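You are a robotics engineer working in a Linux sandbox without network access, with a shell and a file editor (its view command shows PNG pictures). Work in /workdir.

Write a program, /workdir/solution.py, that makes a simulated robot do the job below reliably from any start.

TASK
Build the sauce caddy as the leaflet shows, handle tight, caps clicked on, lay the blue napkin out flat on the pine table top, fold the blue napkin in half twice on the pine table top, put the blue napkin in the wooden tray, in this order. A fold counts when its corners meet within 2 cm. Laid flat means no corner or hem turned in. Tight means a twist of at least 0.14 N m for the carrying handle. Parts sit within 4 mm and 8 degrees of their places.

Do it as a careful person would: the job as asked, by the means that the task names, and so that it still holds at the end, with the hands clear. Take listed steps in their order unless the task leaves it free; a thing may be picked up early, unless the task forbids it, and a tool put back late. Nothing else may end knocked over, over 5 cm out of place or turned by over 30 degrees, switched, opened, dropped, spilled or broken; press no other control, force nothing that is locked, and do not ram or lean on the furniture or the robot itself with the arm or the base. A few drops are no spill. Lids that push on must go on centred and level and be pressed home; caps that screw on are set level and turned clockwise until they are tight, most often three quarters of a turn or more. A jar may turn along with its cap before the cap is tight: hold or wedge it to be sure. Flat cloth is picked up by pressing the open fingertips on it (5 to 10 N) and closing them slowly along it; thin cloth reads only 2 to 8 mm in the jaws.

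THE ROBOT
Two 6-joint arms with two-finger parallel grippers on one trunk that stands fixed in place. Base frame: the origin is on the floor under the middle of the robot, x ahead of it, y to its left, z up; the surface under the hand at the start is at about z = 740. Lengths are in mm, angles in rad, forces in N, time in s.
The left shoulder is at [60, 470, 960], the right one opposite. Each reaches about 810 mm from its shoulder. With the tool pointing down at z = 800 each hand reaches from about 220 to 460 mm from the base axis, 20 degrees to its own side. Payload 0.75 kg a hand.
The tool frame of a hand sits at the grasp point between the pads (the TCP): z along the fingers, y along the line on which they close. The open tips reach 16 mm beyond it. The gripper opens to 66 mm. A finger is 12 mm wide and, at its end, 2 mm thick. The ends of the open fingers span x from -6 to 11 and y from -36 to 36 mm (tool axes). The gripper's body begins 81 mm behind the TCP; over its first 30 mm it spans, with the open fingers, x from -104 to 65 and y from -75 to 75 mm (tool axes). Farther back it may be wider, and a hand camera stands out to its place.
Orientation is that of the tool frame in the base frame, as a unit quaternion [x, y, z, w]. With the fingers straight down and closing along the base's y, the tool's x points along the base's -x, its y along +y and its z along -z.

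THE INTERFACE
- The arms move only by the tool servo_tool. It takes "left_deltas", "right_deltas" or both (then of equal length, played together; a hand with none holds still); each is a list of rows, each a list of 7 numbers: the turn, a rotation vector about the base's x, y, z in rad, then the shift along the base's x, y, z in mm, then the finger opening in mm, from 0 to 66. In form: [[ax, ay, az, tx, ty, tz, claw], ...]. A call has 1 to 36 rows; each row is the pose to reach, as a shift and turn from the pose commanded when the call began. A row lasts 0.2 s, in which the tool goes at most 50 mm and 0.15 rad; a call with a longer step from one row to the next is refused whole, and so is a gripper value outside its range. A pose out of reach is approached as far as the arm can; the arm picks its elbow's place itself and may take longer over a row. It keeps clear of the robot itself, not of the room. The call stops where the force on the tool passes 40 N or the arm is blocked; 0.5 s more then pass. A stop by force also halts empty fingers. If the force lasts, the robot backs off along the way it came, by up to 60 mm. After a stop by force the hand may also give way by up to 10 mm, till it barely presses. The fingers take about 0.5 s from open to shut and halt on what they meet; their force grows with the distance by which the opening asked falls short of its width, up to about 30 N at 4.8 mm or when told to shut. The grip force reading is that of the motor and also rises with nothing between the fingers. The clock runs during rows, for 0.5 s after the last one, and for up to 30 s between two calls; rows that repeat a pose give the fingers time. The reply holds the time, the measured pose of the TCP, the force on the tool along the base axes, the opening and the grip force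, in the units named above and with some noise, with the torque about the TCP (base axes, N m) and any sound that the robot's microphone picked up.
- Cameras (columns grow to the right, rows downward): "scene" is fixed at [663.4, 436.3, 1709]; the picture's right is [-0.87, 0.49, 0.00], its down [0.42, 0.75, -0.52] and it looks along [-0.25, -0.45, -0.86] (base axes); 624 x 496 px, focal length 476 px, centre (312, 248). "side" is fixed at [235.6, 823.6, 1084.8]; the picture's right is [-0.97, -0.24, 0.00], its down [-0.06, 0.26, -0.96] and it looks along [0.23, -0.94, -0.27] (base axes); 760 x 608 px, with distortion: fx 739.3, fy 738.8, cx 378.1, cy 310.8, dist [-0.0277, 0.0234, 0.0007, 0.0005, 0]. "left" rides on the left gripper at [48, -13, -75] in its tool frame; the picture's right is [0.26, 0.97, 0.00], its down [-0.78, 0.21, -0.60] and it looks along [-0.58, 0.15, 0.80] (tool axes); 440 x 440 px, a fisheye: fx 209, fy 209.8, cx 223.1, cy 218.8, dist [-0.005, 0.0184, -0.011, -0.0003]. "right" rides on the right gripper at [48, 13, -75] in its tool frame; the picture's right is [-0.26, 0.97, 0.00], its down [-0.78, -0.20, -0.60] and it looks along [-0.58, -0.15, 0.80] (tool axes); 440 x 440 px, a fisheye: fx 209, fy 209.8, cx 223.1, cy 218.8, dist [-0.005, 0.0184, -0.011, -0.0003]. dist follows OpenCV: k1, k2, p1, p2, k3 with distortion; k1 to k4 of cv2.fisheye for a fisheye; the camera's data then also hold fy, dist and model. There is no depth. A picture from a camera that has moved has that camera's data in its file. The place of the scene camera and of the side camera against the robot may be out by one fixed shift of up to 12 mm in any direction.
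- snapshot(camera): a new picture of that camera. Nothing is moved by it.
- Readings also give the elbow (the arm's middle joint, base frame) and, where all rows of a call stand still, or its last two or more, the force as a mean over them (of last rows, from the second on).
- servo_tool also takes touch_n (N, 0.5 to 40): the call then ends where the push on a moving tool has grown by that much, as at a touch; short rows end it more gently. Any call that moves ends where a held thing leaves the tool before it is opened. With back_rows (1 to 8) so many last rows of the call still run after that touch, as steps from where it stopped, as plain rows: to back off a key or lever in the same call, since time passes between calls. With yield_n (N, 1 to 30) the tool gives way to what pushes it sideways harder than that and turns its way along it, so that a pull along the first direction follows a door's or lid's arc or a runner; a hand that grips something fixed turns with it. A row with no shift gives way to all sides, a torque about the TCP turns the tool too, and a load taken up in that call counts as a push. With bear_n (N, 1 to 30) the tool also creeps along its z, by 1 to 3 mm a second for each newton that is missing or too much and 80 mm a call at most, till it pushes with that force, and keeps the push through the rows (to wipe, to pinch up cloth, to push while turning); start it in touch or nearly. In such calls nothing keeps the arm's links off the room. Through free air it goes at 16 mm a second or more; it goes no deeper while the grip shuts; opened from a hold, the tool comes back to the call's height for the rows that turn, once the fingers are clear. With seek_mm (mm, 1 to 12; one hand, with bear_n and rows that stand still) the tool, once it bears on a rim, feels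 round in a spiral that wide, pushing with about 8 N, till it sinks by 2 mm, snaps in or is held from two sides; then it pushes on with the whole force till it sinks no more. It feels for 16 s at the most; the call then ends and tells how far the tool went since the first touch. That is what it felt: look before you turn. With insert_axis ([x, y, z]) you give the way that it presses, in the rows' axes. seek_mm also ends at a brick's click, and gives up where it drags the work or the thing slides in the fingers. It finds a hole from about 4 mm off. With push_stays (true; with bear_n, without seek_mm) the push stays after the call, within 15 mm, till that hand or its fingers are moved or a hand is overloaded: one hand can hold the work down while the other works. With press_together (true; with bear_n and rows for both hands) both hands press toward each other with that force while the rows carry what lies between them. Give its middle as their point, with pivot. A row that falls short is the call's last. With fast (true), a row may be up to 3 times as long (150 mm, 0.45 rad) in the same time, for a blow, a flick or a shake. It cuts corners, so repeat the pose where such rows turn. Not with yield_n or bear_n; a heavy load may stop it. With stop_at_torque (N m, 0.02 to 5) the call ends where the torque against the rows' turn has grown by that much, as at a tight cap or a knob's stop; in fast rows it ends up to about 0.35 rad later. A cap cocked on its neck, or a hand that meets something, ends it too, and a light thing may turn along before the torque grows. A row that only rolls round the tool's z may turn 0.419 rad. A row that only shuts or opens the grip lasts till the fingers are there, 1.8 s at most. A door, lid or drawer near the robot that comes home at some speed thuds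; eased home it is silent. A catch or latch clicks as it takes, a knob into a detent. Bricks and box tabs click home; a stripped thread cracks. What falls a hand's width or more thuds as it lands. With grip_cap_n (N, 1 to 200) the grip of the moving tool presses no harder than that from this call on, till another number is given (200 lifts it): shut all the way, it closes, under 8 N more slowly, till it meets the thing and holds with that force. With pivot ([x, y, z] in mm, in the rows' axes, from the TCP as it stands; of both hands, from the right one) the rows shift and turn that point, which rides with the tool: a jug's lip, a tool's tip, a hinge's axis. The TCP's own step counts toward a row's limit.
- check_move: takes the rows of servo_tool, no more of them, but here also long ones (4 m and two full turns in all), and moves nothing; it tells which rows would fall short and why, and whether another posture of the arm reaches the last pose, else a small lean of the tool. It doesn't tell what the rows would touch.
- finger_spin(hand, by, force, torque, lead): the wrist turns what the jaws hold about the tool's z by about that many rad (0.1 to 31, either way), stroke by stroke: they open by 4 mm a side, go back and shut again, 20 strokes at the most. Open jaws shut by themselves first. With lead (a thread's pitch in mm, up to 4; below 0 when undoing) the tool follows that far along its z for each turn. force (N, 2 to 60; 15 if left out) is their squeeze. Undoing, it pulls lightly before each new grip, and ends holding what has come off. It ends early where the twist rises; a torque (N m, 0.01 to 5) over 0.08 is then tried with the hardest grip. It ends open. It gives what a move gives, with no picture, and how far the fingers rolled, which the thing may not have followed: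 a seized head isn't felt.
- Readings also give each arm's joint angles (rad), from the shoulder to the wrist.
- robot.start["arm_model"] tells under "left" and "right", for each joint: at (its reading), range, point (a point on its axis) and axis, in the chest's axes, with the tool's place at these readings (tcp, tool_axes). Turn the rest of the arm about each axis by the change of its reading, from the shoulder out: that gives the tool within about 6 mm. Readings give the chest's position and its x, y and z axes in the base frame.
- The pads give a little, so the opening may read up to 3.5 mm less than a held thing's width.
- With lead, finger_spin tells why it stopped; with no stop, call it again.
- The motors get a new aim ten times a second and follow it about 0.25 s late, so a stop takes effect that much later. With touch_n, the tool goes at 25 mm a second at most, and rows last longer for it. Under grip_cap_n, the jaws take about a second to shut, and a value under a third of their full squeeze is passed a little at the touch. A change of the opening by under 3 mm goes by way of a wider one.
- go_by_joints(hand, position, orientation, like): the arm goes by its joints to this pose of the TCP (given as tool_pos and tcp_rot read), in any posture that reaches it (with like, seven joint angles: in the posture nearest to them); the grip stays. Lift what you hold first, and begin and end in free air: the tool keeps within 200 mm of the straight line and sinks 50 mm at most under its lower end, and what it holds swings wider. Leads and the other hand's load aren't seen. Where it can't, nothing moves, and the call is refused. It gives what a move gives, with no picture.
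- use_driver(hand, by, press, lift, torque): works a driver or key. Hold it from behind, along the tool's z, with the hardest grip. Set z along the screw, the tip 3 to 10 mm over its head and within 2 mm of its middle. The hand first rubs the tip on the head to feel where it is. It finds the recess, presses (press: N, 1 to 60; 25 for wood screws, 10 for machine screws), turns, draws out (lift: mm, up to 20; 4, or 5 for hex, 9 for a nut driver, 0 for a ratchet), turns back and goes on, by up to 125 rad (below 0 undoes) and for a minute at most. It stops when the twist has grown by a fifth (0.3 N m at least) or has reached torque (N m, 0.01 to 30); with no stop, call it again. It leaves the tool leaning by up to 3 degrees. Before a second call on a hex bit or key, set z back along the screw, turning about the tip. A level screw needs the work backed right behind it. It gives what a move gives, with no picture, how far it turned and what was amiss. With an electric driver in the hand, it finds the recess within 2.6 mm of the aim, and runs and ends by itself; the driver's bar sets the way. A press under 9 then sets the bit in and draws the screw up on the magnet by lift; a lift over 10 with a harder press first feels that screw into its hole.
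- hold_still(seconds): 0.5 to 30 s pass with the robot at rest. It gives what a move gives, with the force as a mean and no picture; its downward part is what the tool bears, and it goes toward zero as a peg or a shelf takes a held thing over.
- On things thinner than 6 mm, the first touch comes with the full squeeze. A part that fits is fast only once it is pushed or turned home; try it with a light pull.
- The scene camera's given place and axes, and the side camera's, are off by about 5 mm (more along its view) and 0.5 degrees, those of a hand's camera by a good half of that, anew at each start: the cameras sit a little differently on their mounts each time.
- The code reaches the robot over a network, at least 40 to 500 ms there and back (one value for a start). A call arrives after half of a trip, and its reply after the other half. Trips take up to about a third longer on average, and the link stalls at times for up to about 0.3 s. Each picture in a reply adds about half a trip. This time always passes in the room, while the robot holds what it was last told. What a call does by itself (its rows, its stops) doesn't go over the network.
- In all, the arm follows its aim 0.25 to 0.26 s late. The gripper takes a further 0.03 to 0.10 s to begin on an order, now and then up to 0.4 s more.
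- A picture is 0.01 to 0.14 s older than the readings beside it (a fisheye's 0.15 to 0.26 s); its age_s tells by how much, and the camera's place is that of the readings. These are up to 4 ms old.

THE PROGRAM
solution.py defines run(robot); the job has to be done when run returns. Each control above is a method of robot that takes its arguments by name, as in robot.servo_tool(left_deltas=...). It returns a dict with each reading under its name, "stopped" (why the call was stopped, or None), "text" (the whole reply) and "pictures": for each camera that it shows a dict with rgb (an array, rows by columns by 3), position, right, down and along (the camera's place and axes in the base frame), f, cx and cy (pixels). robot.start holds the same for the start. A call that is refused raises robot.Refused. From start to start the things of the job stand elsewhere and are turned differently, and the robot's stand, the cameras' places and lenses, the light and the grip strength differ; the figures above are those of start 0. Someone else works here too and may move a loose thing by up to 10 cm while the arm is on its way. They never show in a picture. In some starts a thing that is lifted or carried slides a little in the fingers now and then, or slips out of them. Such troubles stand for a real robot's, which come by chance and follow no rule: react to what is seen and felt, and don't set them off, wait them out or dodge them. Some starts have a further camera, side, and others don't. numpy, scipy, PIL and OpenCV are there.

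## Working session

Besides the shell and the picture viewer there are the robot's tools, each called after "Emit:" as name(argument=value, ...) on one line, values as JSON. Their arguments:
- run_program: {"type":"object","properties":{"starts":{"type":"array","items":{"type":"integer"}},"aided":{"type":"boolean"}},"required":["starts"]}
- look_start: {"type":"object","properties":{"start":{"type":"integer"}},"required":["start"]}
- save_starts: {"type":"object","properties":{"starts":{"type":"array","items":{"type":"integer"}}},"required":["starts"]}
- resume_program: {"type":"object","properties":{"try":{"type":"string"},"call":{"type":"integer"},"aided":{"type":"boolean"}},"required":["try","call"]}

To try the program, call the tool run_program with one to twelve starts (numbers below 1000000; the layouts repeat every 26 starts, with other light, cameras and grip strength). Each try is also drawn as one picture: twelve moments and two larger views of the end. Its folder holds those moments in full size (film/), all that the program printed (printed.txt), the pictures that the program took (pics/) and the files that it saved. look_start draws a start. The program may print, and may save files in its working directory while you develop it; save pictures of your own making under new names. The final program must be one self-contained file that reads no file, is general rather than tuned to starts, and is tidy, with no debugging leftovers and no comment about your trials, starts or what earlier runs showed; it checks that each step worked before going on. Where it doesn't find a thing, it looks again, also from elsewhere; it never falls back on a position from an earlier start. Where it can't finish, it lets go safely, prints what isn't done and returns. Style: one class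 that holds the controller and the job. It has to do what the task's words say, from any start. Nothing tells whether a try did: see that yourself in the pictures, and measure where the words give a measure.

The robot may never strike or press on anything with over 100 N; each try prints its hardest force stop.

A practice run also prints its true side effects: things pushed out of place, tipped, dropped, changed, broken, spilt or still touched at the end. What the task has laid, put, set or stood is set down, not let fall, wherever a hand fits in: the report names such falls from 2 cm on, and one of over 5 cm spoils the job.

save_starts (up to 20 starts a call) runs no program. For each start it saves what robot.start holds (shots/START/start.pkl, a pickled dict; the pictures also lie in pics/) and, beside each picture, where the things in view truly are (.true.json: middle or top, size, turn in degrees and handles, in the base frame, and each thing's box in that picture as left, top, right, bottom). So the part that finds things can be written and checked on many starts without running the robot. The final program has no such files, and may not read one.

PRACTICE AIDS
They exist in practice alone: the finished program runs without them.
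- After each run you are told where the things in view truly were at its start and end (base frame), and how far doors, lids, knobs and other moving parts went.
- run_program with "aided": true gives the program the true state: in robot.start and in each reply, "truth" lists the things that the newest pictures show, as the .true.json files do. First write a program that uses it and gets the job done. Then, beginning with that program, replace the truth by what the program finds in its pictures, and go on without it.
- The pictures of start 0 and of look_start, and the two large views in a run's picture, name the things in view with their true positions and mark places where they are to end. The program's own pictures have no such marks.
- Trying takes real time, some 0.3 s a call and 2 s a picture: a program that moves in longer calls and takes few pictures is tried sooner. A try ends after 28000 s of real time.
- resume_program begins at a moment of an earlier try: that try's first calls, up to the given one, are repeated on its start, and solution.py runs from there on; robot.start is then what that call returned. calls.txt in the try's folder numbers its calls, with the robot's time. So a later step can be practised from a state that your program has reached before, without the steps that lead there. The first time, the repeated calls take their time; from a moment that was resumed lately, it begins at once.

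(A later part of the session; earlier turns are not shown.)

Emit:
run_program(starts=[0,15], aided=true)

```text
start 0: the program ran to its end; ended at 505 s after 208 calls; force stops 0; side effects: none; picture: runs/012_start0/film.png
truly, at the start (base frame, mm): sauce caddy middle [406.0, 265.0, 760.0], turned -23.0 degrees; red squeeze bottle middle [547.0, 212.0, 787.0], turned -126.0 degrees; yellow squeeze bottle middle [523.0, 109.0, 787.0], turned 123.0 degrees; green squeeze bottle middle [616.0, 304.0, 787.0], turned 75.0 degrees; salt shaker middle [754.0, -396.0, 778.0], turned 108.0 degrees; carrying handle middle [587.0, -167.0, 811.0], turned 38.0 degrees; red nozzle cap middle [348.0, -31.0, 756.0], turned 163.0 degrees; yellow nozzle cap middle [612.0, -5.0, 756.0], turned -83.0 degrees; green nozzle cap middle [533.0, 290.0, 756.0], turned 134.0 degrees; blue napkin middle [478.0, -108.0, 759.0], its own corners [[446.0, -89.0, 741.0], [471.0, -203.0, 743.0], [496.0, -9.0, 759.0], [458.0, -22.0, 740.0]], 22% lying open; pine table top top [590.0, -100.0, 740.0], turned 90.0 degrees; tray top [413.0, -430.0, 745.0], turned -114.0 degrees; wooden tray middle [413.0, -430.0, 751.0], turned -114.0 degrees
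truly, at the end (base frame, mm): sauce caddy middle [396.0, 268.0, 760.0], turned -36.0 degrees; red squeeze bottle middle [387.0, 319.0, 795.0], turned 177.0 degrees; yellow squeeze bottle middle [446.0, 275.0, 795.0], turned 8.0 degrees; green squeeze bottle middle [345.0, 260.0, 795.0], turned 102.0 degrees; salt shaker middle [404.0, 217.0, 786.0], turned -83.0 degrees; carrying handle middle [396.0, 268.0, 840.0], turned 137.0 degrees; red nozzle cap middle [348.0, -31.0, 756.0], turned 163.0 degrees; yellow nozzle cap middle [612.0, -5.0, 756.0], turned -83.0 degrees; green nozzle cap middle [345.0, 260.0, 848.0], turned 107.0 degrees; blue napkin middle [478.0, -108.0, 759.0], its own corners [[446.0, -89.0, 741.0], [471.0, -203.0, 743.0], [496.0, -9.0, 759.0], [458.0, -22.0, 740.0]], 22% lying open; pine table top top [590.0, -100.0, 740.0], turned 90.0 degrees; tray top [413.0, -430.0, 745.0], turned -114.0 degrees; wooden tray middle [413.0, -430.0, 751.0], turned -114.0 degrees

    ~~~~~~~~^^^^^^^^^^^^^^^^^^^^^^^^^^^^^^^^^^^^^^^^^^^^^
  File "<string>", line 39, in f
  File "solution.py", line 1260, in fit
    hand, tilt, spot = self.route(thing)
                       ~~~~~~~~~~^^^^^^^
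  File "<string>", line 39, in f
  File "solution.py", line 1244, in route
    raise RuntimeError(f'no hand can get at the {thing.name}')
RuntimeError: no hand can get at the yellow cap

start 15: the program ran to its end; ended at 493 s after 226 calls; force stops 2, the hardest at 60 N; side effects: none; picture: runs/012_start15/film.png
truly, at the start (base frame, mm): sauce caddy middle [383.0, 394.0, 760.0], turned 91.0 degrees; red squeeze bottle middle [456.0, 217.0, 787.0], turned 29.0 degrees; yellow squeeze bottle middle [317.0, 252.0, 787.0], turned -55.0 degrees; green squeeze bottle middle [571.0, 471.0, 787.0], turned 123.0 degrees; salt shaker middle [515.0, 31.0, 778.0], turned -176.0 degrees; carrying handle middle [367.0, -52.0, 811.0], turned -44.0 degrees; red nozzle cap middle [565.0, 277.0, 756.0], turned 153.0 degrees; yellow nozzle cap middle [416.0, 509.0, 756.0], turned 88.0 degrees; green nozzle cap middle [588.0, 122.0, 756.0], turned -109.0 degrees; blue napkin middle [477.0, 109.0, 762.0], its own corners [[452.0, 130.0, 741.0], [447.0, 17.0, 743.0], [451.0, 89.0, 787.0], [524.0, 218.0, 741.0]], 22% lying open; tray top [405.0, -315.0, 745.0], turned 49.0 degrees; wooden tray middle [405.0, -315.0, 751.0], turned 49.0 degrees; leaflet middle [765.0, 161.0, 873.0], turned -92.0 degrees
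truly, at the end (base frame, mm): sauce caddy middle [380.0, 396.0, 760.0], turned 86.0 degrees; red squeeze bottle middle [225.0, 423.0, 763.0], turned -56.0 degrees; yellow squeeze bottle middle [347.0, 434.0, 795.0], turned -63.0 degrees; green squeeze bottle middle [381.0, 352.0, 790.0], turned -94.0 degrees; salt shaker middle [419.0, 431.0, 786.0], turned 117.0 degrees; carrying handle middle [380.0, 396.0, 840.0], turned 52.0 degrees; red nozzle cap middle [330.0, 375.0, 769.0], turned 161.0 degrees; yellow nozzle cap middle [347.0, 434.0, 848.0], turned 107.0 degrees; green nozzle cap middle [460.0, 378.0, 751.0], turned -52.0 degrees; blue napkin middle [477.0, 108.0, 761.0], its own corners [[451.0, 129.0, 741.0], [445.0, 11.0, 743.0], [457.0, 92.0, 787.0], [524.0, 218.0, 741.0]], 23% lying open; pine table top top [540.0, 50.0, 740.0], turned 90.0 degrees; tray top [405.0, -315.0, 745.0], turned 49.0 degrees; wooden tray middle [405.0, -315.0, 751.0], turned 49.0 degrees
```

```bash
cd /workdir && cut -c1-400 runs/012_start0/log.txt | grep -v '> route\|> pick\|> offer'| sed -n 14,70p
```

```text
42 t80 = route (left,0.00,None) gaps 40.1 50.7
45 t91   measure handle [277.2  74.1 740. ] d [-1.7  2.2  0. ] axis [ 0. -0.] share 0.80 [T [278.0, 76.0] z[740.0, 882.0] tilt 0 yaw 76.0]
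46 t93   settle 1 [-0.5 -0.3 -0. ] [-0.   0.  -0.2]
47 t93   measure handle [277.3  73.8 740. ] d [ 0.1 -0.4 -0. ] axis [ 0. -0.] share 0.86 [T [278.0, 76.0] z[740.0, 882.0] tilt 0 yaw 76.0]
48 t95   settle 1 [-0.7 -0.5  1.2] [-0.1 -0.1 -0.3]
51 t98   measure handle [275.6  74.4 791.5] d [-1.2  1.   1.8] axis [ 0.6 -0.6] share 0.91 [T [278.0, 76.0] z[789.0, 932.0] tilt 1 yaw 77.0]
51 t98 = pick True gaps 28.9 50.7
53 t102   measure handle [407.2 259.6 811.4] d [ 1.6 -0.1  0.1] axis [-1.3  0.3] share 0.71 [T [407.0, 261.0] z[809.0, 952.0] tilt 1 yaw 106.0]
53 t102   measure caddy [404.6 263.7 740. ] d [0.2 0.2 0. ] axis [-0. -0.] share 0.94 [T [406.0, 265.0] z[740.0, 780.0] tilt 0 yaw -23.0]
54 t103   settle 1 [-1.5  1.   2.2] [-0.4 -0.1  0.4]
55 t103   measure handle [403.1 263.6 794.3] d [-0.5  0.   0.6] axis [-0.1  0.4] share 0.74 [T [404.0, 266.0] z[792.0, 934.0] tilt 0 yaw 107.0]
55 t103   measure caddy [404.3 263.6 740. ] d [-0.3 -0.1 -0. ] axis [-0. -0.] share 0.95 [T [406.0, 265.0] z[740.0, 780.0] tilt 0 yaw -23.0]
61 t111   settle 6 [-0.3  0.8  0.1] [-0.2 -0.2  0. ]
61 t111 = offer_up True gaps 28.9 50.7
62 t126   < servo_tool {'bear_n': 5, 'seek_mm': 5}  ['the left tool went since the first touch: [-11.6, 3.5, 3.1]']
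62 t126   press (5, 6) {'seek_mm': 5} moved [-11.3   3.5  -6.9] F [5.9, -5.2, 8.2] gap 28.9 load-seat [-6.1  0.8  9. ]
64 t195   < finger_spin {'hand': 'left', 'by': 20.0, 'force': 30, 'torque': 0.22, 'lead': 1.5}  ['fingers rolled: 12.06', 'strokes: 6']
68 t198 > fit (salt,put_in_well)
68 t198 = route (right,0.60,[378.9, 71.9, 740.0]) gaps 65.6 50.7
72 t215   measure salt [ 751.2 -401.4  740. ] d [-1.4 -2.2 -0. ] axis [-0.  0.] share 0.94 [T [754.0, -396.0] z[740.0, 816.0] tilt 0 yaw 108.0]
73 t216   settle 1 [-2.3  1.2 -4.1] [ 0.   0.6 -0.1]
74 t216   measure salt [ 751.  -401.4  740. ] d [-0.2  0.  -0. ] axis [-0.  0.] share 0.90 [T [754.0, -396.0] z[740.0, 816.0] tilt 0 yaw 108.0]
75 t218   settle 1 [-0.9 -0.2  1.9] [0.3 0.2 0. ]
78 t221   measure salt [ 745.  -405.   780.1] d [-0.6 -0.  -1.3] axis [3.7 0.5] share 0.82 [T [749.0, -399.0] z[780.0, 857.0] tilt 2 yaw 108.0]
78 t221 = pick True gaps 65.6 43.9
78 t221 > set_down (right,[378.9, 71.9, 740.0])
80 t229   measure salt [382.9  66.  783.9] d [-0.2  0.   0.1] axis [-2.1  0.6] share 0.83 [T [382.0, 69.0] z[779.0, 859.0] tilt 4 yaw 132.0]
81 t231   settle 1 [ 0.8 -0.3  0.7] [ 0.3 -0.1 -0.3]
82 t233   press (1, 6) {} moved [ 0.4  0.6 -3.8] F [-2.1, -3.5, 1.6] gap 43.9 load-seat [ -43.1 -143.7   -3.1]
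84 t237 = route (left,0.45,None) gaps 65.6 65.8
87 t250   measure salt [380.7  74.  740. ] d [1.8 2.  0. ] axis [0. 0.] share 0.90 [T [382.0, 77.0] z[740.0, 816.0] tilt 0 yaw 131.0]
88 t251   settle 1 [-1.3 -0.5  0.4] [ 0.2  0.2 -0.3]
89 t251   measure salt [380.9  74.3 740. ] d [ 0.1  0.3 -0. ] axis [0. 0.] share 0.87 [T [382.0, 77.0] z[740.0, 816.0] tilt 0 yaw 131.0]
92 t255   settle 3 [ 0.1 -0.7  1. ] [ 0.2  0.4 -0.1]
95 t259   measure salt [380.2  77.6 790.8] d [-0.7  1.7  0.7] axis [ 0.5 -2.1] share 0.82 [T [382.0, 78.0] z[790.0, 866.0] tilt 1 yaw 131.0]
95 t259 = pick True gaps 43.6 65.8
98 t270   measure salt [419.2 217.8 799.4] d [0.2 0.1 0.1] axis [ 3.3 -4.7] share 0.91 [T [424.0, 217.0] z[796.0, 877.0] tilt 6 yaw -62.0]
98 t270   measure caddy [398.8 266.9 740. ] d [-5.4  3.2 -0. ] axis [-0. -0.] share 0.25 [T [396.0, 268.0] z[740.0, 780.0] tilt 0 yaw -35.0]
100 t274   measure salt [411.5 214.3 802.3] d [ 0.   0.  -0.4] axis [0.3 1.7] share 0.92 [T [414.0, 216.0] z[801.0, 878.0] tilt 0 yaw -63.0]
100 t274   measure caddy [392.8 265.8 740. ] d [-6. -1. -0.] axis [-0. -0.] share 0.66 [T [396.0, 268.0] z[740.0, 780.0] tilt 0 yaw -35.0]
102 t278   measure salt [400.9 217.2 797.6] d [-0.1 -0.   0.4] axis [-0.3 -1.1] share 0.92 [T [403.0, 218.0] z[795.0, 874.0] tilt 2 yaw -79.0]
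102 t278   measure caddy [392.4 265.8 740. ] d [-0.4 -0.1 -0. ] axis [-0. -0.] share 0.88 [T [396.0, 268.0] z[740.0, 780.0] tilt 0 yaw -35.0]
103 t279   settle 1 [-0.8 -0.9  0.2] [-0.2 -0.3 -0.4]
104 t279   measure salt [398.9 213.6 779.3] d [ 0.   0.1 -0.1] axis [-0.   0.4] share 0.88 [T [401.0, 215.0] z[778.0, 855.0] tilt 1 yaw -79.0]
104 t279   measure caddy [392.7 266.  740. ] d [0.3 0.3 0. ] axis [-0. -0.] share 0.72 [T [396.0, 268.0] z[740.0, 780.0] tilt 0 yaw -35.0]
107 t283   settle 3 [ 0.9 -0.4 -0.4] [ 0.1 -0.1  0.2]
107 t283 = offer_up True gaps 43.6 65.8
108 t302   < servo_tool {'bear_n': 3, 'seek_mm': 5}  ['the left tool went since the first touch: [-7.6, -0.3, 0.0]']
108 t302   press (3, 10) {'seek_mm': 5} moved [-5.4 -3.  -2.8] F [3.7, 2.9, 4.4] gap 43.6 load-seat [-2.1 -3.6 22.9]
112 t306 > fit (green bottle,put_in_well)
112 t306 = route (left,0.15,None) gaps 53.6 65.8
114 t312   measure green bottle [614.7 302.6 740. ] d [0.5 0.7 0. ] axis [-0. -0.] share 0.54 [T [616.0, 304.0] z[740.0, 835.0] tilt 0 yaw 75.0]
116 t314   settle 2 [-0.1  0.5  2.9] [ 0.1 -0.4 -0.1]
117 t314   measure green bottle [614.2 302.8 740. ] d [-0.5  0.1 -0. ] axis [-0. -0.] share 0.42 [T [616.0, 304.0] z[740.0, 835.0] tilt 0 yaw 75.0]
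118 t316   settle 1 [-0.7 -0.5  1.9] [-0.2 -0.2  0.2]
121 t320   measure green bottle [610.7 302.5 786.2] d [-0.1  1.   0.3] axis [ 0.8 -0.7] share 0.40 [T [613.0, 303.0] z[785.0, 881.0] tilt 1 yaw 75.0]
121 t320 = pick True gaps 22.8 65.8
```

```bash
cd /workdir && ls && ls src dev runs && wc -l src/* && cat src/10_geometry.py
```

```text
dev
pics
runs
shots
solution.py
src
start0
v
dev:
__pycache__
base0.py
base1.py
build.py
cal1.pkl
cal1.py
cal2.py
cal3.py
cal4.py
cal5.py
cal6.py
ed.py
fr.py
hooks.py
mont.py
replay.py
s1.py
s2.py
sol.py
t.py
tr.py
traced.txt
vis0.py
vis1.py
vis2.py
wrap.py

runs:
003_start0
004_start0
004_start26
004_start5
004_start52
005_start0
006_start0
007_start0
008_start1
008_start4
009_start1
009_start13
009_start15
009_start18
009_start2
009_start20
009_start3
009_start5
009_start6
009_start9
010_start1
010_start13
010_start2
010_start20
010_start3
010_start5
011_start0
011_start15
012_start0
012_start15

src:
10_geometry.py
20_vision.py
30_room.py
50_motion.py
60_seeing.py
70_planning.py
80_caddy.py
99_run.py
  172 src/10_geometry.py
  360 src/20_vision.py
   58 src/30_room.py
  131 src/50_motion.py
  218 src/60_seeing.py
  124 src/70_planning.py
  215 src/80_caddy.py
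    3 src/99_run.py
 1281 total
"""Builds the sauce caddy, then spreads the napkin, folds it twice and lays it in the tray.

Lengths are in mm and angles in rad. A pose is a position and a rotation matrix in the base
frame. The arms and cameras are calibrated against the things on the table at the start, and
every thing is looked at again just before and after it is handled.
"""
from itertools import product
from types import SimpleNamespace as Record

import cv2
import numpy as np
from scipy.spatial import KDTree
from scipy.spatial.transform import Rotation

UP = np.array([0., 0., 1.])
TABLE = 740.
GAMMA = 1.9

# The robot.
HANDS = ('left', 'right')
SIDE = {'left': 1, 'right': -1}
OTHER = {'left': 'right', 'right': 'left'}
SHOULDER = {hand: np.array([60., 470. * SIDE[hand], 960.]) for hand in HANDS}
UPPER_ARM, CRANK, FOREARM, HAND_LENGTH = 305.94, 0.1974, 300., 199.7
JOINT_LOW = np.array([-2.9, -1.7, 0.52, -2.9, 0.15, -2.95])
JOINT_HIGH = np.array([2.9, 1.2, 2.95, 2.9, 2.1, 2.95])
OPEN, PAD_MIDDLE, HOVER = 66., 3., 55.
TILTS = np.array([0, .15, .3, .45, .6, .75, .9, 1.05, 1.2, -.15, -.3, -.5])
# The inner and outer edge of the shut finger on the tool's +y side: (outward along y, tip, root).
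FINGER_EDGES = [(-1, (-2.7, .15, 12), (-19.7, 5, -35)), (1, (9.35, 2.85, 12), (14.7, 14.65, -15))]
# The left hand's first views: its place, the spot it points at, its heading. The right mirrors it.
SURVEY = [(330, 540, 1090, 430, 440, -.3), (500, 600, 1040, 520, 420, -1.4),
          (540, 340, 1020, 530, 290, -2.2), (390, 380, 980, 400, 240, -.4),
          (320, 230, 1110, 450, 170, -.2), (400, 50, 1050, 500, -20, -.5),
          (410, 100, 990, 450, 190, 1.), (470, 310, 1010, 620, 300, 0.)]

# The things. Round ones are given by their outline, as (radius, height) from the foot up.
PROFILE = {
    'bottle': [(20.5, 0), (22.5, 2), (22.5, 72), (12, 83), (12, 93.5), (10.5, 95)],
    'cap': [(16, 0), (16, 12), (5, 15), (2.3, 32)],
    'salt': [(20.5, 0), (22.5, 2), (22.5, 69), (17, 74.5), (8, 76)],
    'handle': [(12, 0), (12, 12), (6, 13), (6, 114), (10, 114), (15, 120), (15, 136), (10, 142)],
}
CYLINDERS = {'bottle': [(22.5, 0, 78), (12, 78, 95)], 'cap': [(16, 0, 13), (5, 13, 32)],
             'salt': [(22.5, 0, 76)], 'handle': [(12, 0, 12), (6, 12, 114), (15, 114, 142)]}
# Where each part is gripped: the height on it, the depth along the fingers, and its width there.
GRASP = {'bottle': (90., 11., 24.), 'cap': (7.5, 11., 32.), 'salt': (62., 9., 45.), 'handle': (128., 10., 30.)}
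BOX = {'caddy': (68., 68., 28.), 'tray': (110., 110., 22.), 'table': (350., 700., 0.)}
WELL_OFFSET, WELL_RADIUS, WELL_FLOOR = 36., 23.4, 6.
CAP_SEAT = 85.
LEAFLET_HALF, LEAFLET_LEAN, LEAFLET_HEIGHT, LEAFLET_DEPTH = 210., 152., 265., 193.
SAUCES = ('green', 'yellow', 'red')
# The leaflet's plan, seen from above with the caddy's brass plate toward -y.
WELL_OF = {'red': (-1, 1), 'yellow': (1, 1), 'green': (-1, -1), 'white': (1, -1)}


# ---------------------------------------------------------------- geometry

def rot_x(angle):
    c, s = np.cos(angle), np.sin(angle)
    return np.array([[1., 0, 0], [0, c, -s], [0, s, c]])


def rot_y(angle):
    c, s = np.cos(angle), np.sin(angle)
    return np.array([[c, 0, s], [0, 1., 0], [-s, 0, c]])


def rot_z(angle):
    c, s = np.cos(angle), np.sin(angle)
    return np.array([[c, -s, 0], [s, c, 0], [0, 0, 1.]])


def turn(vector):
    return cv2.Rodrigues(np.array(vector, float))[0]


def turn_vector(rot):
    return Rotation.from_matrix(rot).as_rotvec()


def norm(v):
    return np.linalg.norm(v, axis=-1)


def unit(v):
    return v / (norm(v)[..., None] + 1e-9)


def bearing(v):
    return np.arctan2(v[1], v[0])


def wrap(angle, period=2 * np.pi):
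    return (angle + period / 2) % period - period / 2


def at_height(point, z):
    return np.array([point[0], point[1], z], float)


def compose(a, b):
    return a[0] + a[1] @ b[0], a[1] @ b[1]


def invert(pose):
    return -pose[0] @ pose[1], pose[1].T


def ring(radius, z, count):
    angle = np.arange(count) * 2 * np.pi / count
    return np.c_[radius * np.cos(angle), radius * np.sin(angle), np.full(count, float(z))]


def grid(centre, half_x, half_y, step):
    x, y = np.meshgrid(np.arange(-half_x, half_x + .1, step), np.arange(-half_y, half_y + .1, step))
    return np.c_[x.ravel(), y.ravel(), np.zeros(x.size)] + centre


def pointing(heading, tilt=0., spin=0.):
    """A tool that points down, tilted toward the heading, then spun about its own z."""
    return rot_z(heading) @ rot_y(np.pi - tilt) @ rot_z(spin)


def aimed(direction, heading):
    """A tool that points along the direction, with its camera looking toward the heading."""
    z = unit(direction)
    y = unit(np.cross(rot_z(heading)[:, 0], z))
    return np.c_[np.cross(y, z), y, z]


def arm_frames(hand, q):
    """Elbow, wrist and tool rotation at the joint angles q."""
    sign = -SIDE[hand]
    upper = rot_z(sign * q[0]) @ rot_y(q[1] + CRANK)
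    fore = upper @ rot_y(q[2] - CRANK)
    elbow = SHOULDER[hand] + upper[:, 2] * UPPER_ARM
    rot = fore @ rot_z(sign * q[3]) @ rot_y(q[4]) @ rot_z(sign * q[5])
    return elbow, elbow + fore[:, 2] * FOREARM, rot


def forward(hand, q):
    _, wrist, rot = arm_frames(hand, q)
    return wrist + rot[:, 2] * HAND_LENGTH, rot


def inverse(hand, pos, rot):
    """Joint angles for a pose; beyond reach, those of the stretched arm."""
    sign = -SIDE[hand]
    wrist = pos - rot[:, 2] * HAND_LENGTH - SHOULDER[hand]
    span = norm(wrist)
    heading, pitch = bearing(wrist), np.arccos(wrist[2] / span)
    excess = UPPER_ARM ** 2 - FOREARM ** 2
    upper = pitch - np.arccos(min(1., (span ** 2 + excess) / (2 * UPPER_ARM * span)))
    fore = pitch + np.arccos(np.clip((span ** 2 - excess) / (2 * FOREARM * span), -1, 1))
    m = (rot_z(heading) @ rot_y(fore)).T @ rot
    return np.array([sign * heading, upper - CRANK, fore - upper + CRANK,
                     sign * np.arctan2(m[1, 2], m[0, 2]), np.arccos(np.clip(m[2, 2], -1, 1)),
                     sign * np.arctan2(m[2, 1], -m[2, 0])])


def within_limits(q):
    return bool(np.all(q > JOINT_LOW) and np.all(q < JOINT_HIGH))


def between(a, b, count):
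    """Evenly spaced poses after a, up to b."""
    swing = turn_vector(b[1] @ a[1].T)
    return [(a[0] + (b[0] - a[0]) * t, turn(swing * t) @ a[1])
            for t in np.arange(1, count + 1) / count]
```

```bash
cd /workdir && cat src/20_vision.py src/30_room.py
```

```text
# ---------------------------------------------------------------- pictures

def lens(view, x, y):
    k = view.dist
    r2 = np.minimum(x * x + y * y, 1)
    gain = 1 + r2 * (k[0] + r2 * (k[1] + r2 * k[4]))
    return np.stack([x * gain + 2 * k[2] * x * y + k[3] * (r2 + 2 * x * x),
                     y * gain + 2 * k[3] * x * y + k[2] * (r2 + 2 * y * y)], -1)


def fisheye_gain(view, angle):
    return np.polyval(np.r_[view.dist[3::-1], 1], np.minimum(angle * angle, 1.7))


def project(view, points):
    local = (np.asarray(points, float) - view.pos) @ view.rot
    if view.fisheye:
        radius = np.hypot(local[..., 0], local[..., 1]) + 1e-9
        angle = np.arctan2(radius, local[..., 2])
        plane = local[..., :2] * (angle * fisheye_gain(view, angle) / radius)[..., None]
    else:
        depth = np.maximum(local[..., 2], 1)
        plane = lens(view, local[..., 0] / depth, local[..., 1] / depth)
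    return plane * view.focal + view.centre


def rays(view, pixels):
    plane = (np.asarray(pixels, float) - view.centre) / view.focal
    if view.fisheye:
        angle = radius = norm(plane)[..., None] + 1e-9
        for _ in range(5):
            angle = radius / fisheye_gain(view, angle)
        local = np.concatenate([plane * np.sin(angle) / radius, np.cos(angle)], -1)
    else:
        ideal = plane
        for _ in range(5):
            ideal = ideal + plane - lens(view, ideal[..., 0], ideal[..., 1])
        local = unit(np.concatenate([ideal, np.ones_like(ideal[..., :1])], -1))
    return local @ view.rot.T


def sample(image, pixels):
    """The image's values at these pixels, scaled to 0..1; 0 outside it."""
    flat = np.clip(pixels, -9, 9999).astype(np.float32).reshape(-1, 2)
    padded = np.zeros(((len(flat) // 256 + 1) * 256, 2), np.float32)
    padded[:len(flat)] = flat
    values = cv2.remap(image, padded.reshape(-1, 256, 2), None, cv2.INTER_LINEAR)
    values = values.reshape(-1, *image.shape[2:])[:len(flat)]
    return values.reshape(np.shape(pixels)[:-1] + image.shape[2:]) / np.float32(255)


def ramp(x, zero, one):
    return np.clip((x - zero) / (one - zero), 0, 1)


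def smoothed(rgb):
    return cv2.GaussianBlur(rgb.astype(np.float32), (0, 0), .7) + 4


def pine_colour(rgb):
    """The table's colour, which serves as a camera's white balance."""
    image = smoothed(rgb)
    warm, cool = np.log(image[..., 0] / image[..., 1]), np.log(image[..., 2] / image[..., 1])
    wood = (warm > .05) & (warm < .55) & (cool < -.3) & (cool > -.85) & (image[..., 1] > 70)
    return np.median(image[wood], 0) if wood.sum() > 500 else np.array([190., 148., 92.])


def colour_maps(rgb, pine):
    """How much each pixel looks like each material, 0..255."""
    red, green, blue = cv2.split(np.log(smoothed(rgb) / pine.astype(np.float32)))
    a, b = red - green, blue - green
    maps = dict(
        red=ramp(a, .42, .6),
        green=ramp(a, -.3, -.5) * ramp(b, .35, .15),
        yellow=ramp(b, -.3, -.55) * ramp(a, -.2, -.1) * ramp(a, .35, .25),
        blue=ramp(b - a, .8, 1.05) * ramp(b, .4, .55) * ramp(a, -.3, -.45),
        brown=(ramp(a + .35 * b, .04, .09) * ramp(a, -.1, -.04) * ramp(a, .6, .48)
               * ramp(green, -.15, -.35)),
        white=ramp(b, .09, .2) * ramp(b - a, 1, .8) * ramp(green, -1, -.75) * ramp(a, .05, -.03),
        dark=ramp(red, -.85, -1.15) * ramp(a, .04, -.02) * ramp(a, -.5, -.4) * ramp(b - a, 1, .85),
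        pine=ramp(abs(a), .14, .08) * ramp(abs(b + .03), .28, .18) * ramp(green, -.9, -.7))
    return {name: (value * 255).astype(np.uint8) for name, value in maps.items()}


def blank_out(mask, pixels, margin):
    """Clears the hull of these pixels in a mask."""
    hull = cv2.convexHull(np.clip(pixels, -2000, 2000).astype(np.int32))
    cv2.fillConvexPoly(mask, hull, 0)
    cv2.polylines(mask, [hull], True, 0, 2 * margin)


def finger_pieces(gap):
    """Convex clouds of points, in the tool frame, that cover the two fingers."""
    sections = np.array([(16, -1.5, 9, 0, 2), (-24, -16, 17, 3.5, 19), (-33, -19, 25, 4.5, 25),
                         (-45, -24, 29, 5, 28), (-72, -27, 27, 5, 28)])
    for side, (a, b) in product((-1, 1), zip(sections, sections[1:])):
        yield np.array([(x, side * (gap / 2 + y), z) for z, x0, x1, y0, y1 in np.linspace(a, b, 3)
                        for x, y in product(np.linspace(x0, x1, 3), np.linspace(y0, y1, 3))])


# ---------------------------------------------------------------- finding things

def template(kind):
    """Points that lie within and just outside a thing's outline; x faces the camera if round."""
    if kind == 'leaflet':
        slope = np.array([LEAFLET_LEAN, 0, LEAFLET_HEIGHT])
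        across = np.linspace(15 - LEAFLET_HALF, LEAFLET_HALF - 15, 9)
        inside = [slope * .05 + (0, y, 0) for y in across]
        inside += [slope * t + (0, y, 0) for t in (.15, .3, .45, .6) for y in across[[0, -1]]]
        outside = [(-14, y, 0) for y in across]
        outside += [(x, y * (LEAFLET_HALF + 18), z) for x, z in ((4, 0), (8, 12), (14, 24))
                    for y in (-1, 1)]
        return np.array(inside), np.array(outside, float)
    if kind in BOX:
        half_x, half_y, top = BOX[kind]
        edge = np.array([rot_z(k * np.pi / 2) @ (1, t, 0)
                         for k in range(4) for t in np.linspace(-.9, .9, 5)])
        margin = {'caddy': 9, 'tray': 12, 'table': 18}[kind]
        inside = edge * (half_x - margin, half_y - margin, 0) + UP * top * .7
        outside = edge * (half_x + 2 * margin, half_y + 2 * margin, 0) + UP * top / 2
        return np.vstack([(25, 0, top / 2), inside]), outside
    if kind == 'handle':
        return np.vstack([UP * 128, ring(9, 123, 6), ring(9, 134, 6)]), np.vstack(
            [ring(23, 128, 4)[1::2], ring(23, 116, 8)[[1, 7]], ring(23, 140, 8)[3:6]])
    radius, top = {'bottle': (22.5, 80), 'cap': (16, 14), 'salt': (22.5, 72)}[kind]
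    inside = [UP * top / 2] + [ring(radius - 6, top * t, 6) for t in (.2, .5, .85)]
    outside = [ring(radius + 8, top * t, 4)[1::2] for t in (.3, .8)]
    outside += [ring(radius + 8, -2, 8)[[7, 0, 1]], ring(radius + 8, top + 10, 8)[3:6]]
    return np.vstack(inside), np.vstack(outside)


def contrast(view, thing, places, yaw):
    """How well the thing stands out at each place, and how far the view can tell."""
    inside, outside = template(thing.kind)
    points = np.vstack([inside, outside])
    if thing.kind in PROFILE:
        toward = unit((view.pos - places) * (1, 1, 0))
        axes = np.stack([toward, np.cross(UP, toward), np.broadcast_to(UP, toward.shape)], 1)
    else:
        axes = rot_z(yaw).T
    pixels = project(view, places[:, None] + points @ axes)
    seen = sample({'table': view.free, 'leaflet': view.open}.get(thing.kind, view.real), pixels)
    like = sample(view.maps[thing.colour], pixels)
    if thing.kind == 'leaflet':
        like = (like + 1 - sample(view.maps['pine'], pixels)) / 2
    parts = slice(len(inside)), slice(len(inside), None)
    inner, outer = [(like * seen)[:, part].sum(1) / (seen[:, part].sum(1) + .5) for part in parts]
    share = np.minimum(*[seen[:, part].mean(1) for part in parts])
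    detail = ramp(view.focal[0] / norm(places - view.pos), .15, .6)
    return inner - 1.3 * outer, ramp(share, .1 if thing.kind == 'table' else .35, .85) * detail


def search(views, thing, places, yaws=(0.,)):
    """The place and yaw at which the views together show the thing best, with a score."""
    if thing.kind not in ('table', 'leaflet'):
        core = places + template(thing.kind)[0][0]
        votes = sum(sample(np.minimum(view.maps[thing.colour], view.real), project(view, core))
                    for view in views)
        places = places[votes >= .35 * votes.max()]
    best = (-np.inf, None, None)
    for yaw in yaws:
        scores, weights = np.array([contrast(view, thing, places, yaw)
                                    for view in views]).transpose(1, 0, 2)
        total = (scores * weights).sum(0) / (weights.sum(0) + .04 + .04 * len(views))
        if total.max() > best[0]:
            best = (float(total.max()), places[total.argmax()].copy(), yaw)
    return best


def brassiness(view, pos, rot):
    """How much yellower the middle of the caddy's -y side is than its ends, and how well it is seen."""
    half, _, top = BOX['caddy']
    patches = np.array([[(x + dx, -half, top / 2 + dz) for dx in (-9, -3, 3, 9) for dz in (-3, 0, 3)]
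                        for x in (-36, -6, 6, 36)]) @ rot.T + pos
    pixels, sight = project(view, patches), view.pos - patches[1, 0]
    colours = sample(view.smooth, pixels).mean(1) + .015
    yellow = np.log(colours[:, 1] / colours[:, 2])
    rows = -top * view.focal[0] * (sight @ rot[:, 1]) / (sight @ sight)
    clear = min(sample(view.open, pixels).mean(1).min(),
                sample(view.maps['brown'], pixels[[0, 3]]).mean(1).min())
    return yellow[1:3].min() - yellow[[0, 3]].max(), ramp(rows, 2, 7) * ramp(clear, .4, .8)


# ---------------------------------------------------------------- measuring things

def round_outline(profile, eye):
    """Points, tangents and outward normals along a round thing's outline, seen from eye."""
    knots = np.array([(0, profile[0][1]), *profile, (0, profile[-1][1])], float)
    steps = np.diff(knots, axis=0)
    lengths = norm(steps)
    out, up = steps[:, 1] / lengths, -steps[:, 0] / lengths
    distance = np.hypot(eye[0], eye[1]) + 1e-6
    angles = (np.arange(40) + .5) * np.pi / 20
    facing = (out[:, None] * (distance * np.cos(angles) - knots[:-1, :1])
              + (up * (eye[2] - knots[:-1, 1]))[:, None])
    rows = []
    for i in range(1, len(knots) - 1):
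        if steps[i - 1, 0] * steps[i, 1] > steps[i - 1, 1] * steps[i, 0]:
            rows += [(*knots[i], angle, 0, 0, 1, out[i - 1] + out[i], up[i - 1] + up[i])
                     for angle in angles[facing[i - 1] * facing[i] < 0]
                     ][::max(1, int(18 / knots[i, 0]))]
        if abs(out[i]) > 1e-6:
            cosine = (knots[i, 0] - up[i] * (eye[2] - knots[i, 1]) / out[i]) / distance
            count = int(lengths[i] / 3) if abs(cosine) < 1 else 0
            rows += [(*(knots[i] + steps[i] * (j + .5) / count), side * np.arccos(cosine),
                      *steps[i] / lengths[i], 0, out[i], up[i])
                     for j in range(count) for side in (-1, 1)]
    radius, z, angle, along_r, along_z, around, out_r, out_z = np.array(rows).T
    c, s = np.cos(angle + bearing(eye)), np.sin(angle + bearing(eye))
    points = np.c_[radius * c, radius * s, z]
    tangents = np.c_[along_r * c - around * s, along_r * s + around * c, along_z]
    normals = unit(np.cross(tangents, points - eye))
    normals *= np.sign((normals * np.c_[out_r * c, out_r * s, out_z]).sum(1))[:, None]
    beside = points + normals * .8
    sight = beside[:, None] + unit(beside - eye)[:, None] * (
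        np.linspace(-1.1, 1.1, 111)[:, None] * knots[-1, 1])
    body = np.interp(sight[..., 2], knots[:, 1] + 1e-6 * np.arange(len(knots)), knots[:, 0])
    clear = (norm(sight[..., :2]) >= body).all(1)
    return points[clear], tangents[clear], normals[clear]


def box_outline(size, eye):
    parts = []
    for k in range(4):
        normal, tangent, _ = rot_z(k * np.pi / 2).T
        reach, half = size[k % 2], size[1 - k % 2]
        along = np.linspace(-.92, .92, int(20 + half / 8))[:, None] * half
        points = normal * reach + along * tangent + UP * (0 if eye @ normal > reach else size[2])
        parts.append([points, np.tile(tangent, along.shape), np.tile(normal, along.shape)])
    return np.concatenate(parts, 1)


def outlines(thing, eye):
    """The thing's edges as (points, tangents, normals, material within), in its own frame."""
    if thing.kind in PROFILE:
        edge = np.array(round_outline(PROFILE[thing.kind], eye))
        if thing.kind == 'handle':
            knob = edge[0, :, 2] > 113
            return [(*edge[:, knob], 'brown'), (*edge[:, ~knob], None)]
        return [(*edge, None if thing.kind == 'salt' else thing.colour)]
    edge = box_outline(BOX[thing.kind], eye)
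    if thing.kind == 'table':
        edge = edge[:, edge[2, :, 0] < .5]
    found = [(*edge, thing.colour)]
    if thing.kind == 'caddy':
        spokes = ring(1, 0, 32)
        found += [(spokes * WELL_RADIUS + (x * WELL_OFFSET, y * WELL_OFFSET, BOX['caddy'][2]),
                   np.cross(UP, spokes), spokes, 'well') for x, y in WELL_OF.values()]
    return found


def trace(view, thing, edge, reach):
    """Finds an expected edge within reach pixels; returns its sighting."""
    local, tangents, normals, material = edge
    points = local @ thing.rot.T + thing.pos
    pixels = project(view, points)
    across = unit((project(view, points + tangents @ thing.rot.T * .2) - pixels)[:, ::-1] * (1, -1))
    outward = project(view, points + normals @ thing.rot.T * .2) - pixels
    across *= np.sign((outward * across).sum(1))[:, None]
    offsets = np.arange(-reach - 2.5, reach + 2.6, .5)
    lines = pixels[:, None] + across[:, None] * offsets[:, None]
    colours, free = sample(view.smooth, lines), sample(view.free, lines)
    light = colours.mean(2)
    slope = norm(colours[:, 6:-4] - colours[:, 4:-6])
    score = slope / (light[:, 5:-5] + .08)
    if material == 'finger':
        score *= (light[:, 10:] > 1.3 * light[:, :-10]) * sample(view.maps['dark'], lines)[:, :-10]
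        free[:] = 1
    elif material == 'well':
        wood = sample(view.maps['brown'], lines)
        score *= (light[:, 7:-3] > light[:, 3:-7]) * wood[:, 10:] * wood[:, :-10]
    elif material:
        like = sample(view.maps[material], lines)
        score = np.sqrt(score) * .4 * np.clip(like[:, :-10] - like[:, 10:], 0, 1)
    offsets = offsets[5:-5]
    peak = np.zeros_like(slope, bool)
    peak[:, 2:-2] = (slope[:, 2:-2] >= slope[:, 1:-3]) & (slope[:, 2:-2] >= slope[:, 3:-1])
    score = score * peak * np.exp(-.5 * (offsets / reach) ** 2)
    row, best = np.arange(len(local)), score.argmax(1).clip(2, len(offsets) - 3)
    linear = colours ** GAMMA
    before, middle, after = [norm(linear[row, best + k + 2] - linear[row, best + k]) for k in (2, 4, 6)]
    shift = offsets[best] + np.clip(
        .5 * (before - after) / np.minimum(before - 2 * middle + after, -1e-6), -.9, .9)
    good = ((score[row, best] > .04) & (free[row, best + 1] > .99) & (free[row, best + 9] > .99)
            & (free[:, free.shape[1] // 2] > .99) & ((points - view.pos) @ view.rot[:, 2] > 10))
    return Record(view=view, thing=thing, points=local[good], across=across[good],
                  pixels=(pixels + across * shift[:, None])[good],
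                  expected=int((free[:, free.shape[1] // 2] > .99).sum()))


def unknown(sigma):
    """Values to be estimated, each expected within its sigma of zero."""
    return Record(value=np.zeros(len(sigma)), sigma=np.array(sigma, float))


def displaced(pose, twist):
    return compose(pose, (twist[3:], turn(twist[:3])))


def on_table(thing):
    """How far a fit may turn and shift a thing that stands on the table."""
    return [0, 0, .2 * (thing.kind in ('caddy', 'tray')), 30, 30, 0]


def loosen(thing, sigma, frame=None):
    """Lets a fit turn and shift the thing about a frame (its own by default)."""
    frame = frame or (thing.pos, thing.rot)
    within = compose(invert(frame), (thing.pos, thing.rot))
    change = unknown(np.maximum(sigma, 1e-5))
    thing.unknowns = [change]
    thing.pose = lambda: compose(displaced(frame, change.value), within)
    return change


def sensitivity(frame, columns, size):
    """Updates a view's or a thing's pose; returns how it turns and shifts with the unknowns."""
    frame.pos, frame.rot = frame.pose()
    result = np.zeros((6, size))
    for block in frame.unknowns:
        for i, column in enumerate(columns.get(id(block), ())):
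            block.value[i] += 1e-5
            pos, rot = frame.pose()
            block.value[i] -= 1e-5
            spin = rot @ frame.rot.T
            result[:, column] = np.r_[spin[2, 1], spin[0, 2], spin[1, 0], pos - frame.pos] / 1e-5
    return result


def misfit(sighting, shift=0.):
    points = sighting.points @ sighting.thing.rot.T + sighting.thing.pos + shift
    return ((project(sighting.view, points) - sighting.pixels) * sighting.across).sum(1)


def adjust(sightings, blocks, noise, rounds=4):
    """Robust least squares: fits the blocks of unknowns to the sightings."""
    sigma = np.concatenate([block.sigma for block in blocks])
    ends = np.cumsum([len(block.sigma) for block in blocks])
    columns = {id(b): np.arange(end - len(b.sigma), end) for b, end in zip(blocks, ends)}
    frames = {id(frame): frame for s in sightings for frame in (s.view, s.thing)}
    for tolerance in np.geomspace(2 * noise, .7 * noise, rounds):
        moves = {key: sensitivity(frame, columns, len(sigma)) for key, frame in frames.items()}
        normal = np.diag(sigma ** -2.)
        gradient = np.concatenate([block.value for block in blocks]) / sigma ** 2
        for s in sightings:
            error = misfit(s)
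            pull = np.stack([misfit(s, step) - error for step in np.eye(3) * .01], 1) / .01
            points = s.points @ s.thing.rot.T + s.thing.pos
            rows = np.c_[np.cross(points - s.thing.pos, pull), pull,
                         -np.cross(points - s.view.pos, pull), -pull]
            weighted = rows.T / (1 + (error / tolerance) ** 2) ** 2 / noise ** 2
            chain = np.vstack([moves[id(s.thing)], moves[id(s.view)]])
            normal += chain.T @ (weighted @ rows) @ chain
            gradient += chain.T @ (weighted @ error)
        step = np.linalg.solve(normal, gradient)
        for block in blocks:
            block.value -= step[columns[id(block)]]
    for frame in frames.values():
        frame.pos, frame.rot = frame.pose()


# ---------------------------------------------------------------- room to move

def hand_spheres(hand, gap):
    """Spheres (x, y, z, radius) that cover the gripper, in the tool frame."""
    spheres = [(-12, 0, -112, 34), (-75, 0, -116, 28), (-97, 0, -116, 28), (0, 0, -150, 42),
               (0, 0, -200, 45), (53, -13 * SIDE[hand], -84, 17), (-20, 0, -92, 16), (20, 0, -92, 16)]
    spheres += [(0, y, -85, 23) for y in np.linspace(-60, 60, 7)]
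    for z, y, radius, xs in ((12, 1, 4, (0, 7)), (0, 4.5, 5, (-3, 3, 8)), (-14, 8.5, 7, (-6, 8)),
                             (-29, 14, 11, (-9, 12)), (-48, 17, 13, (-13, 16)), (-66, 17, 13, (-14, 14))):
        spheres += [(x, side * (gap / 2 + y), z, radius) for x in xs for side in (-1, 1)]
    return np.array(spheres, float)


def thing_spheres(thing):
    if thing.kind == 'caddy':
        return np.c_[grid(UP * 22, 50, 50, 25), np.full(25, 22)]
    return np.array([(0, 0, z, radius) for radius, low, high in CYLINDERS[thing.kind]
                     for z in np.linspace(low + radius, max(low + radius, high - radius / 2), 4)])


def block_distance(excess):
    return norm(np.maximum(excess, 0)) + np.minimum(excess.max(-1), 0)


def distance_to(thing, points):
    local = (points - thing.pos) @ thing.rot
    x, y, z = np.moveaxis(local, -1, 0)
    if thing.kind == 'table':
        return BOX['table'][0] - x
    if thing.kind == 'leaflet':
        face = (z * LEAFLET_LEAN - x * LEAFLET_HEIGHT) / np.hypot(LEAFLET_LEAN, LEAFLET_HEIGHT)
        depth = np.max([face, x - LEAFLET_DEPTH, z - LEAFLET_HEIGHT], 0)
        return block_distance(np.stack([depth, abs(y) - LEAFLET_HALF], -1)) - 8
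    if thing.kind in BOX:
        return block_distance(abs(local) - BOX[thing.kind])
    return np.min([block_distance(np.stack([np.hypot(x, y) - radius, np.maximum(low - z, z - high)], -1))
                   for radius, low, high in CYLINDERS[thing.kind]], 0)


def hull_points(thing):
    if thing.kind in BOX:
        local = np.vstack([grid(UP * z, 1, 1, .5) for z in (0, 1)]) * BOX[thing.kind]
    else:
        local = np.vstack([ring(radius, z, 12) for radius, z in PROFILE[thing.kind]])
    return local @ thing.rot.T + thing.pos


def raised(pose, height):
    return pose[0] + UP * height, pose[1]


def grasp_on(kind, pose, heading, tilt):
    """The tool's pose for gripping a round thing that has this pose."""
    height, depth, _ = GRASP[kind]
    rot = pointing(heading, tilt)
    return compose(pose, (UP * height - rot @ (PAD_MIDDLE, 0, depth), rot))
```

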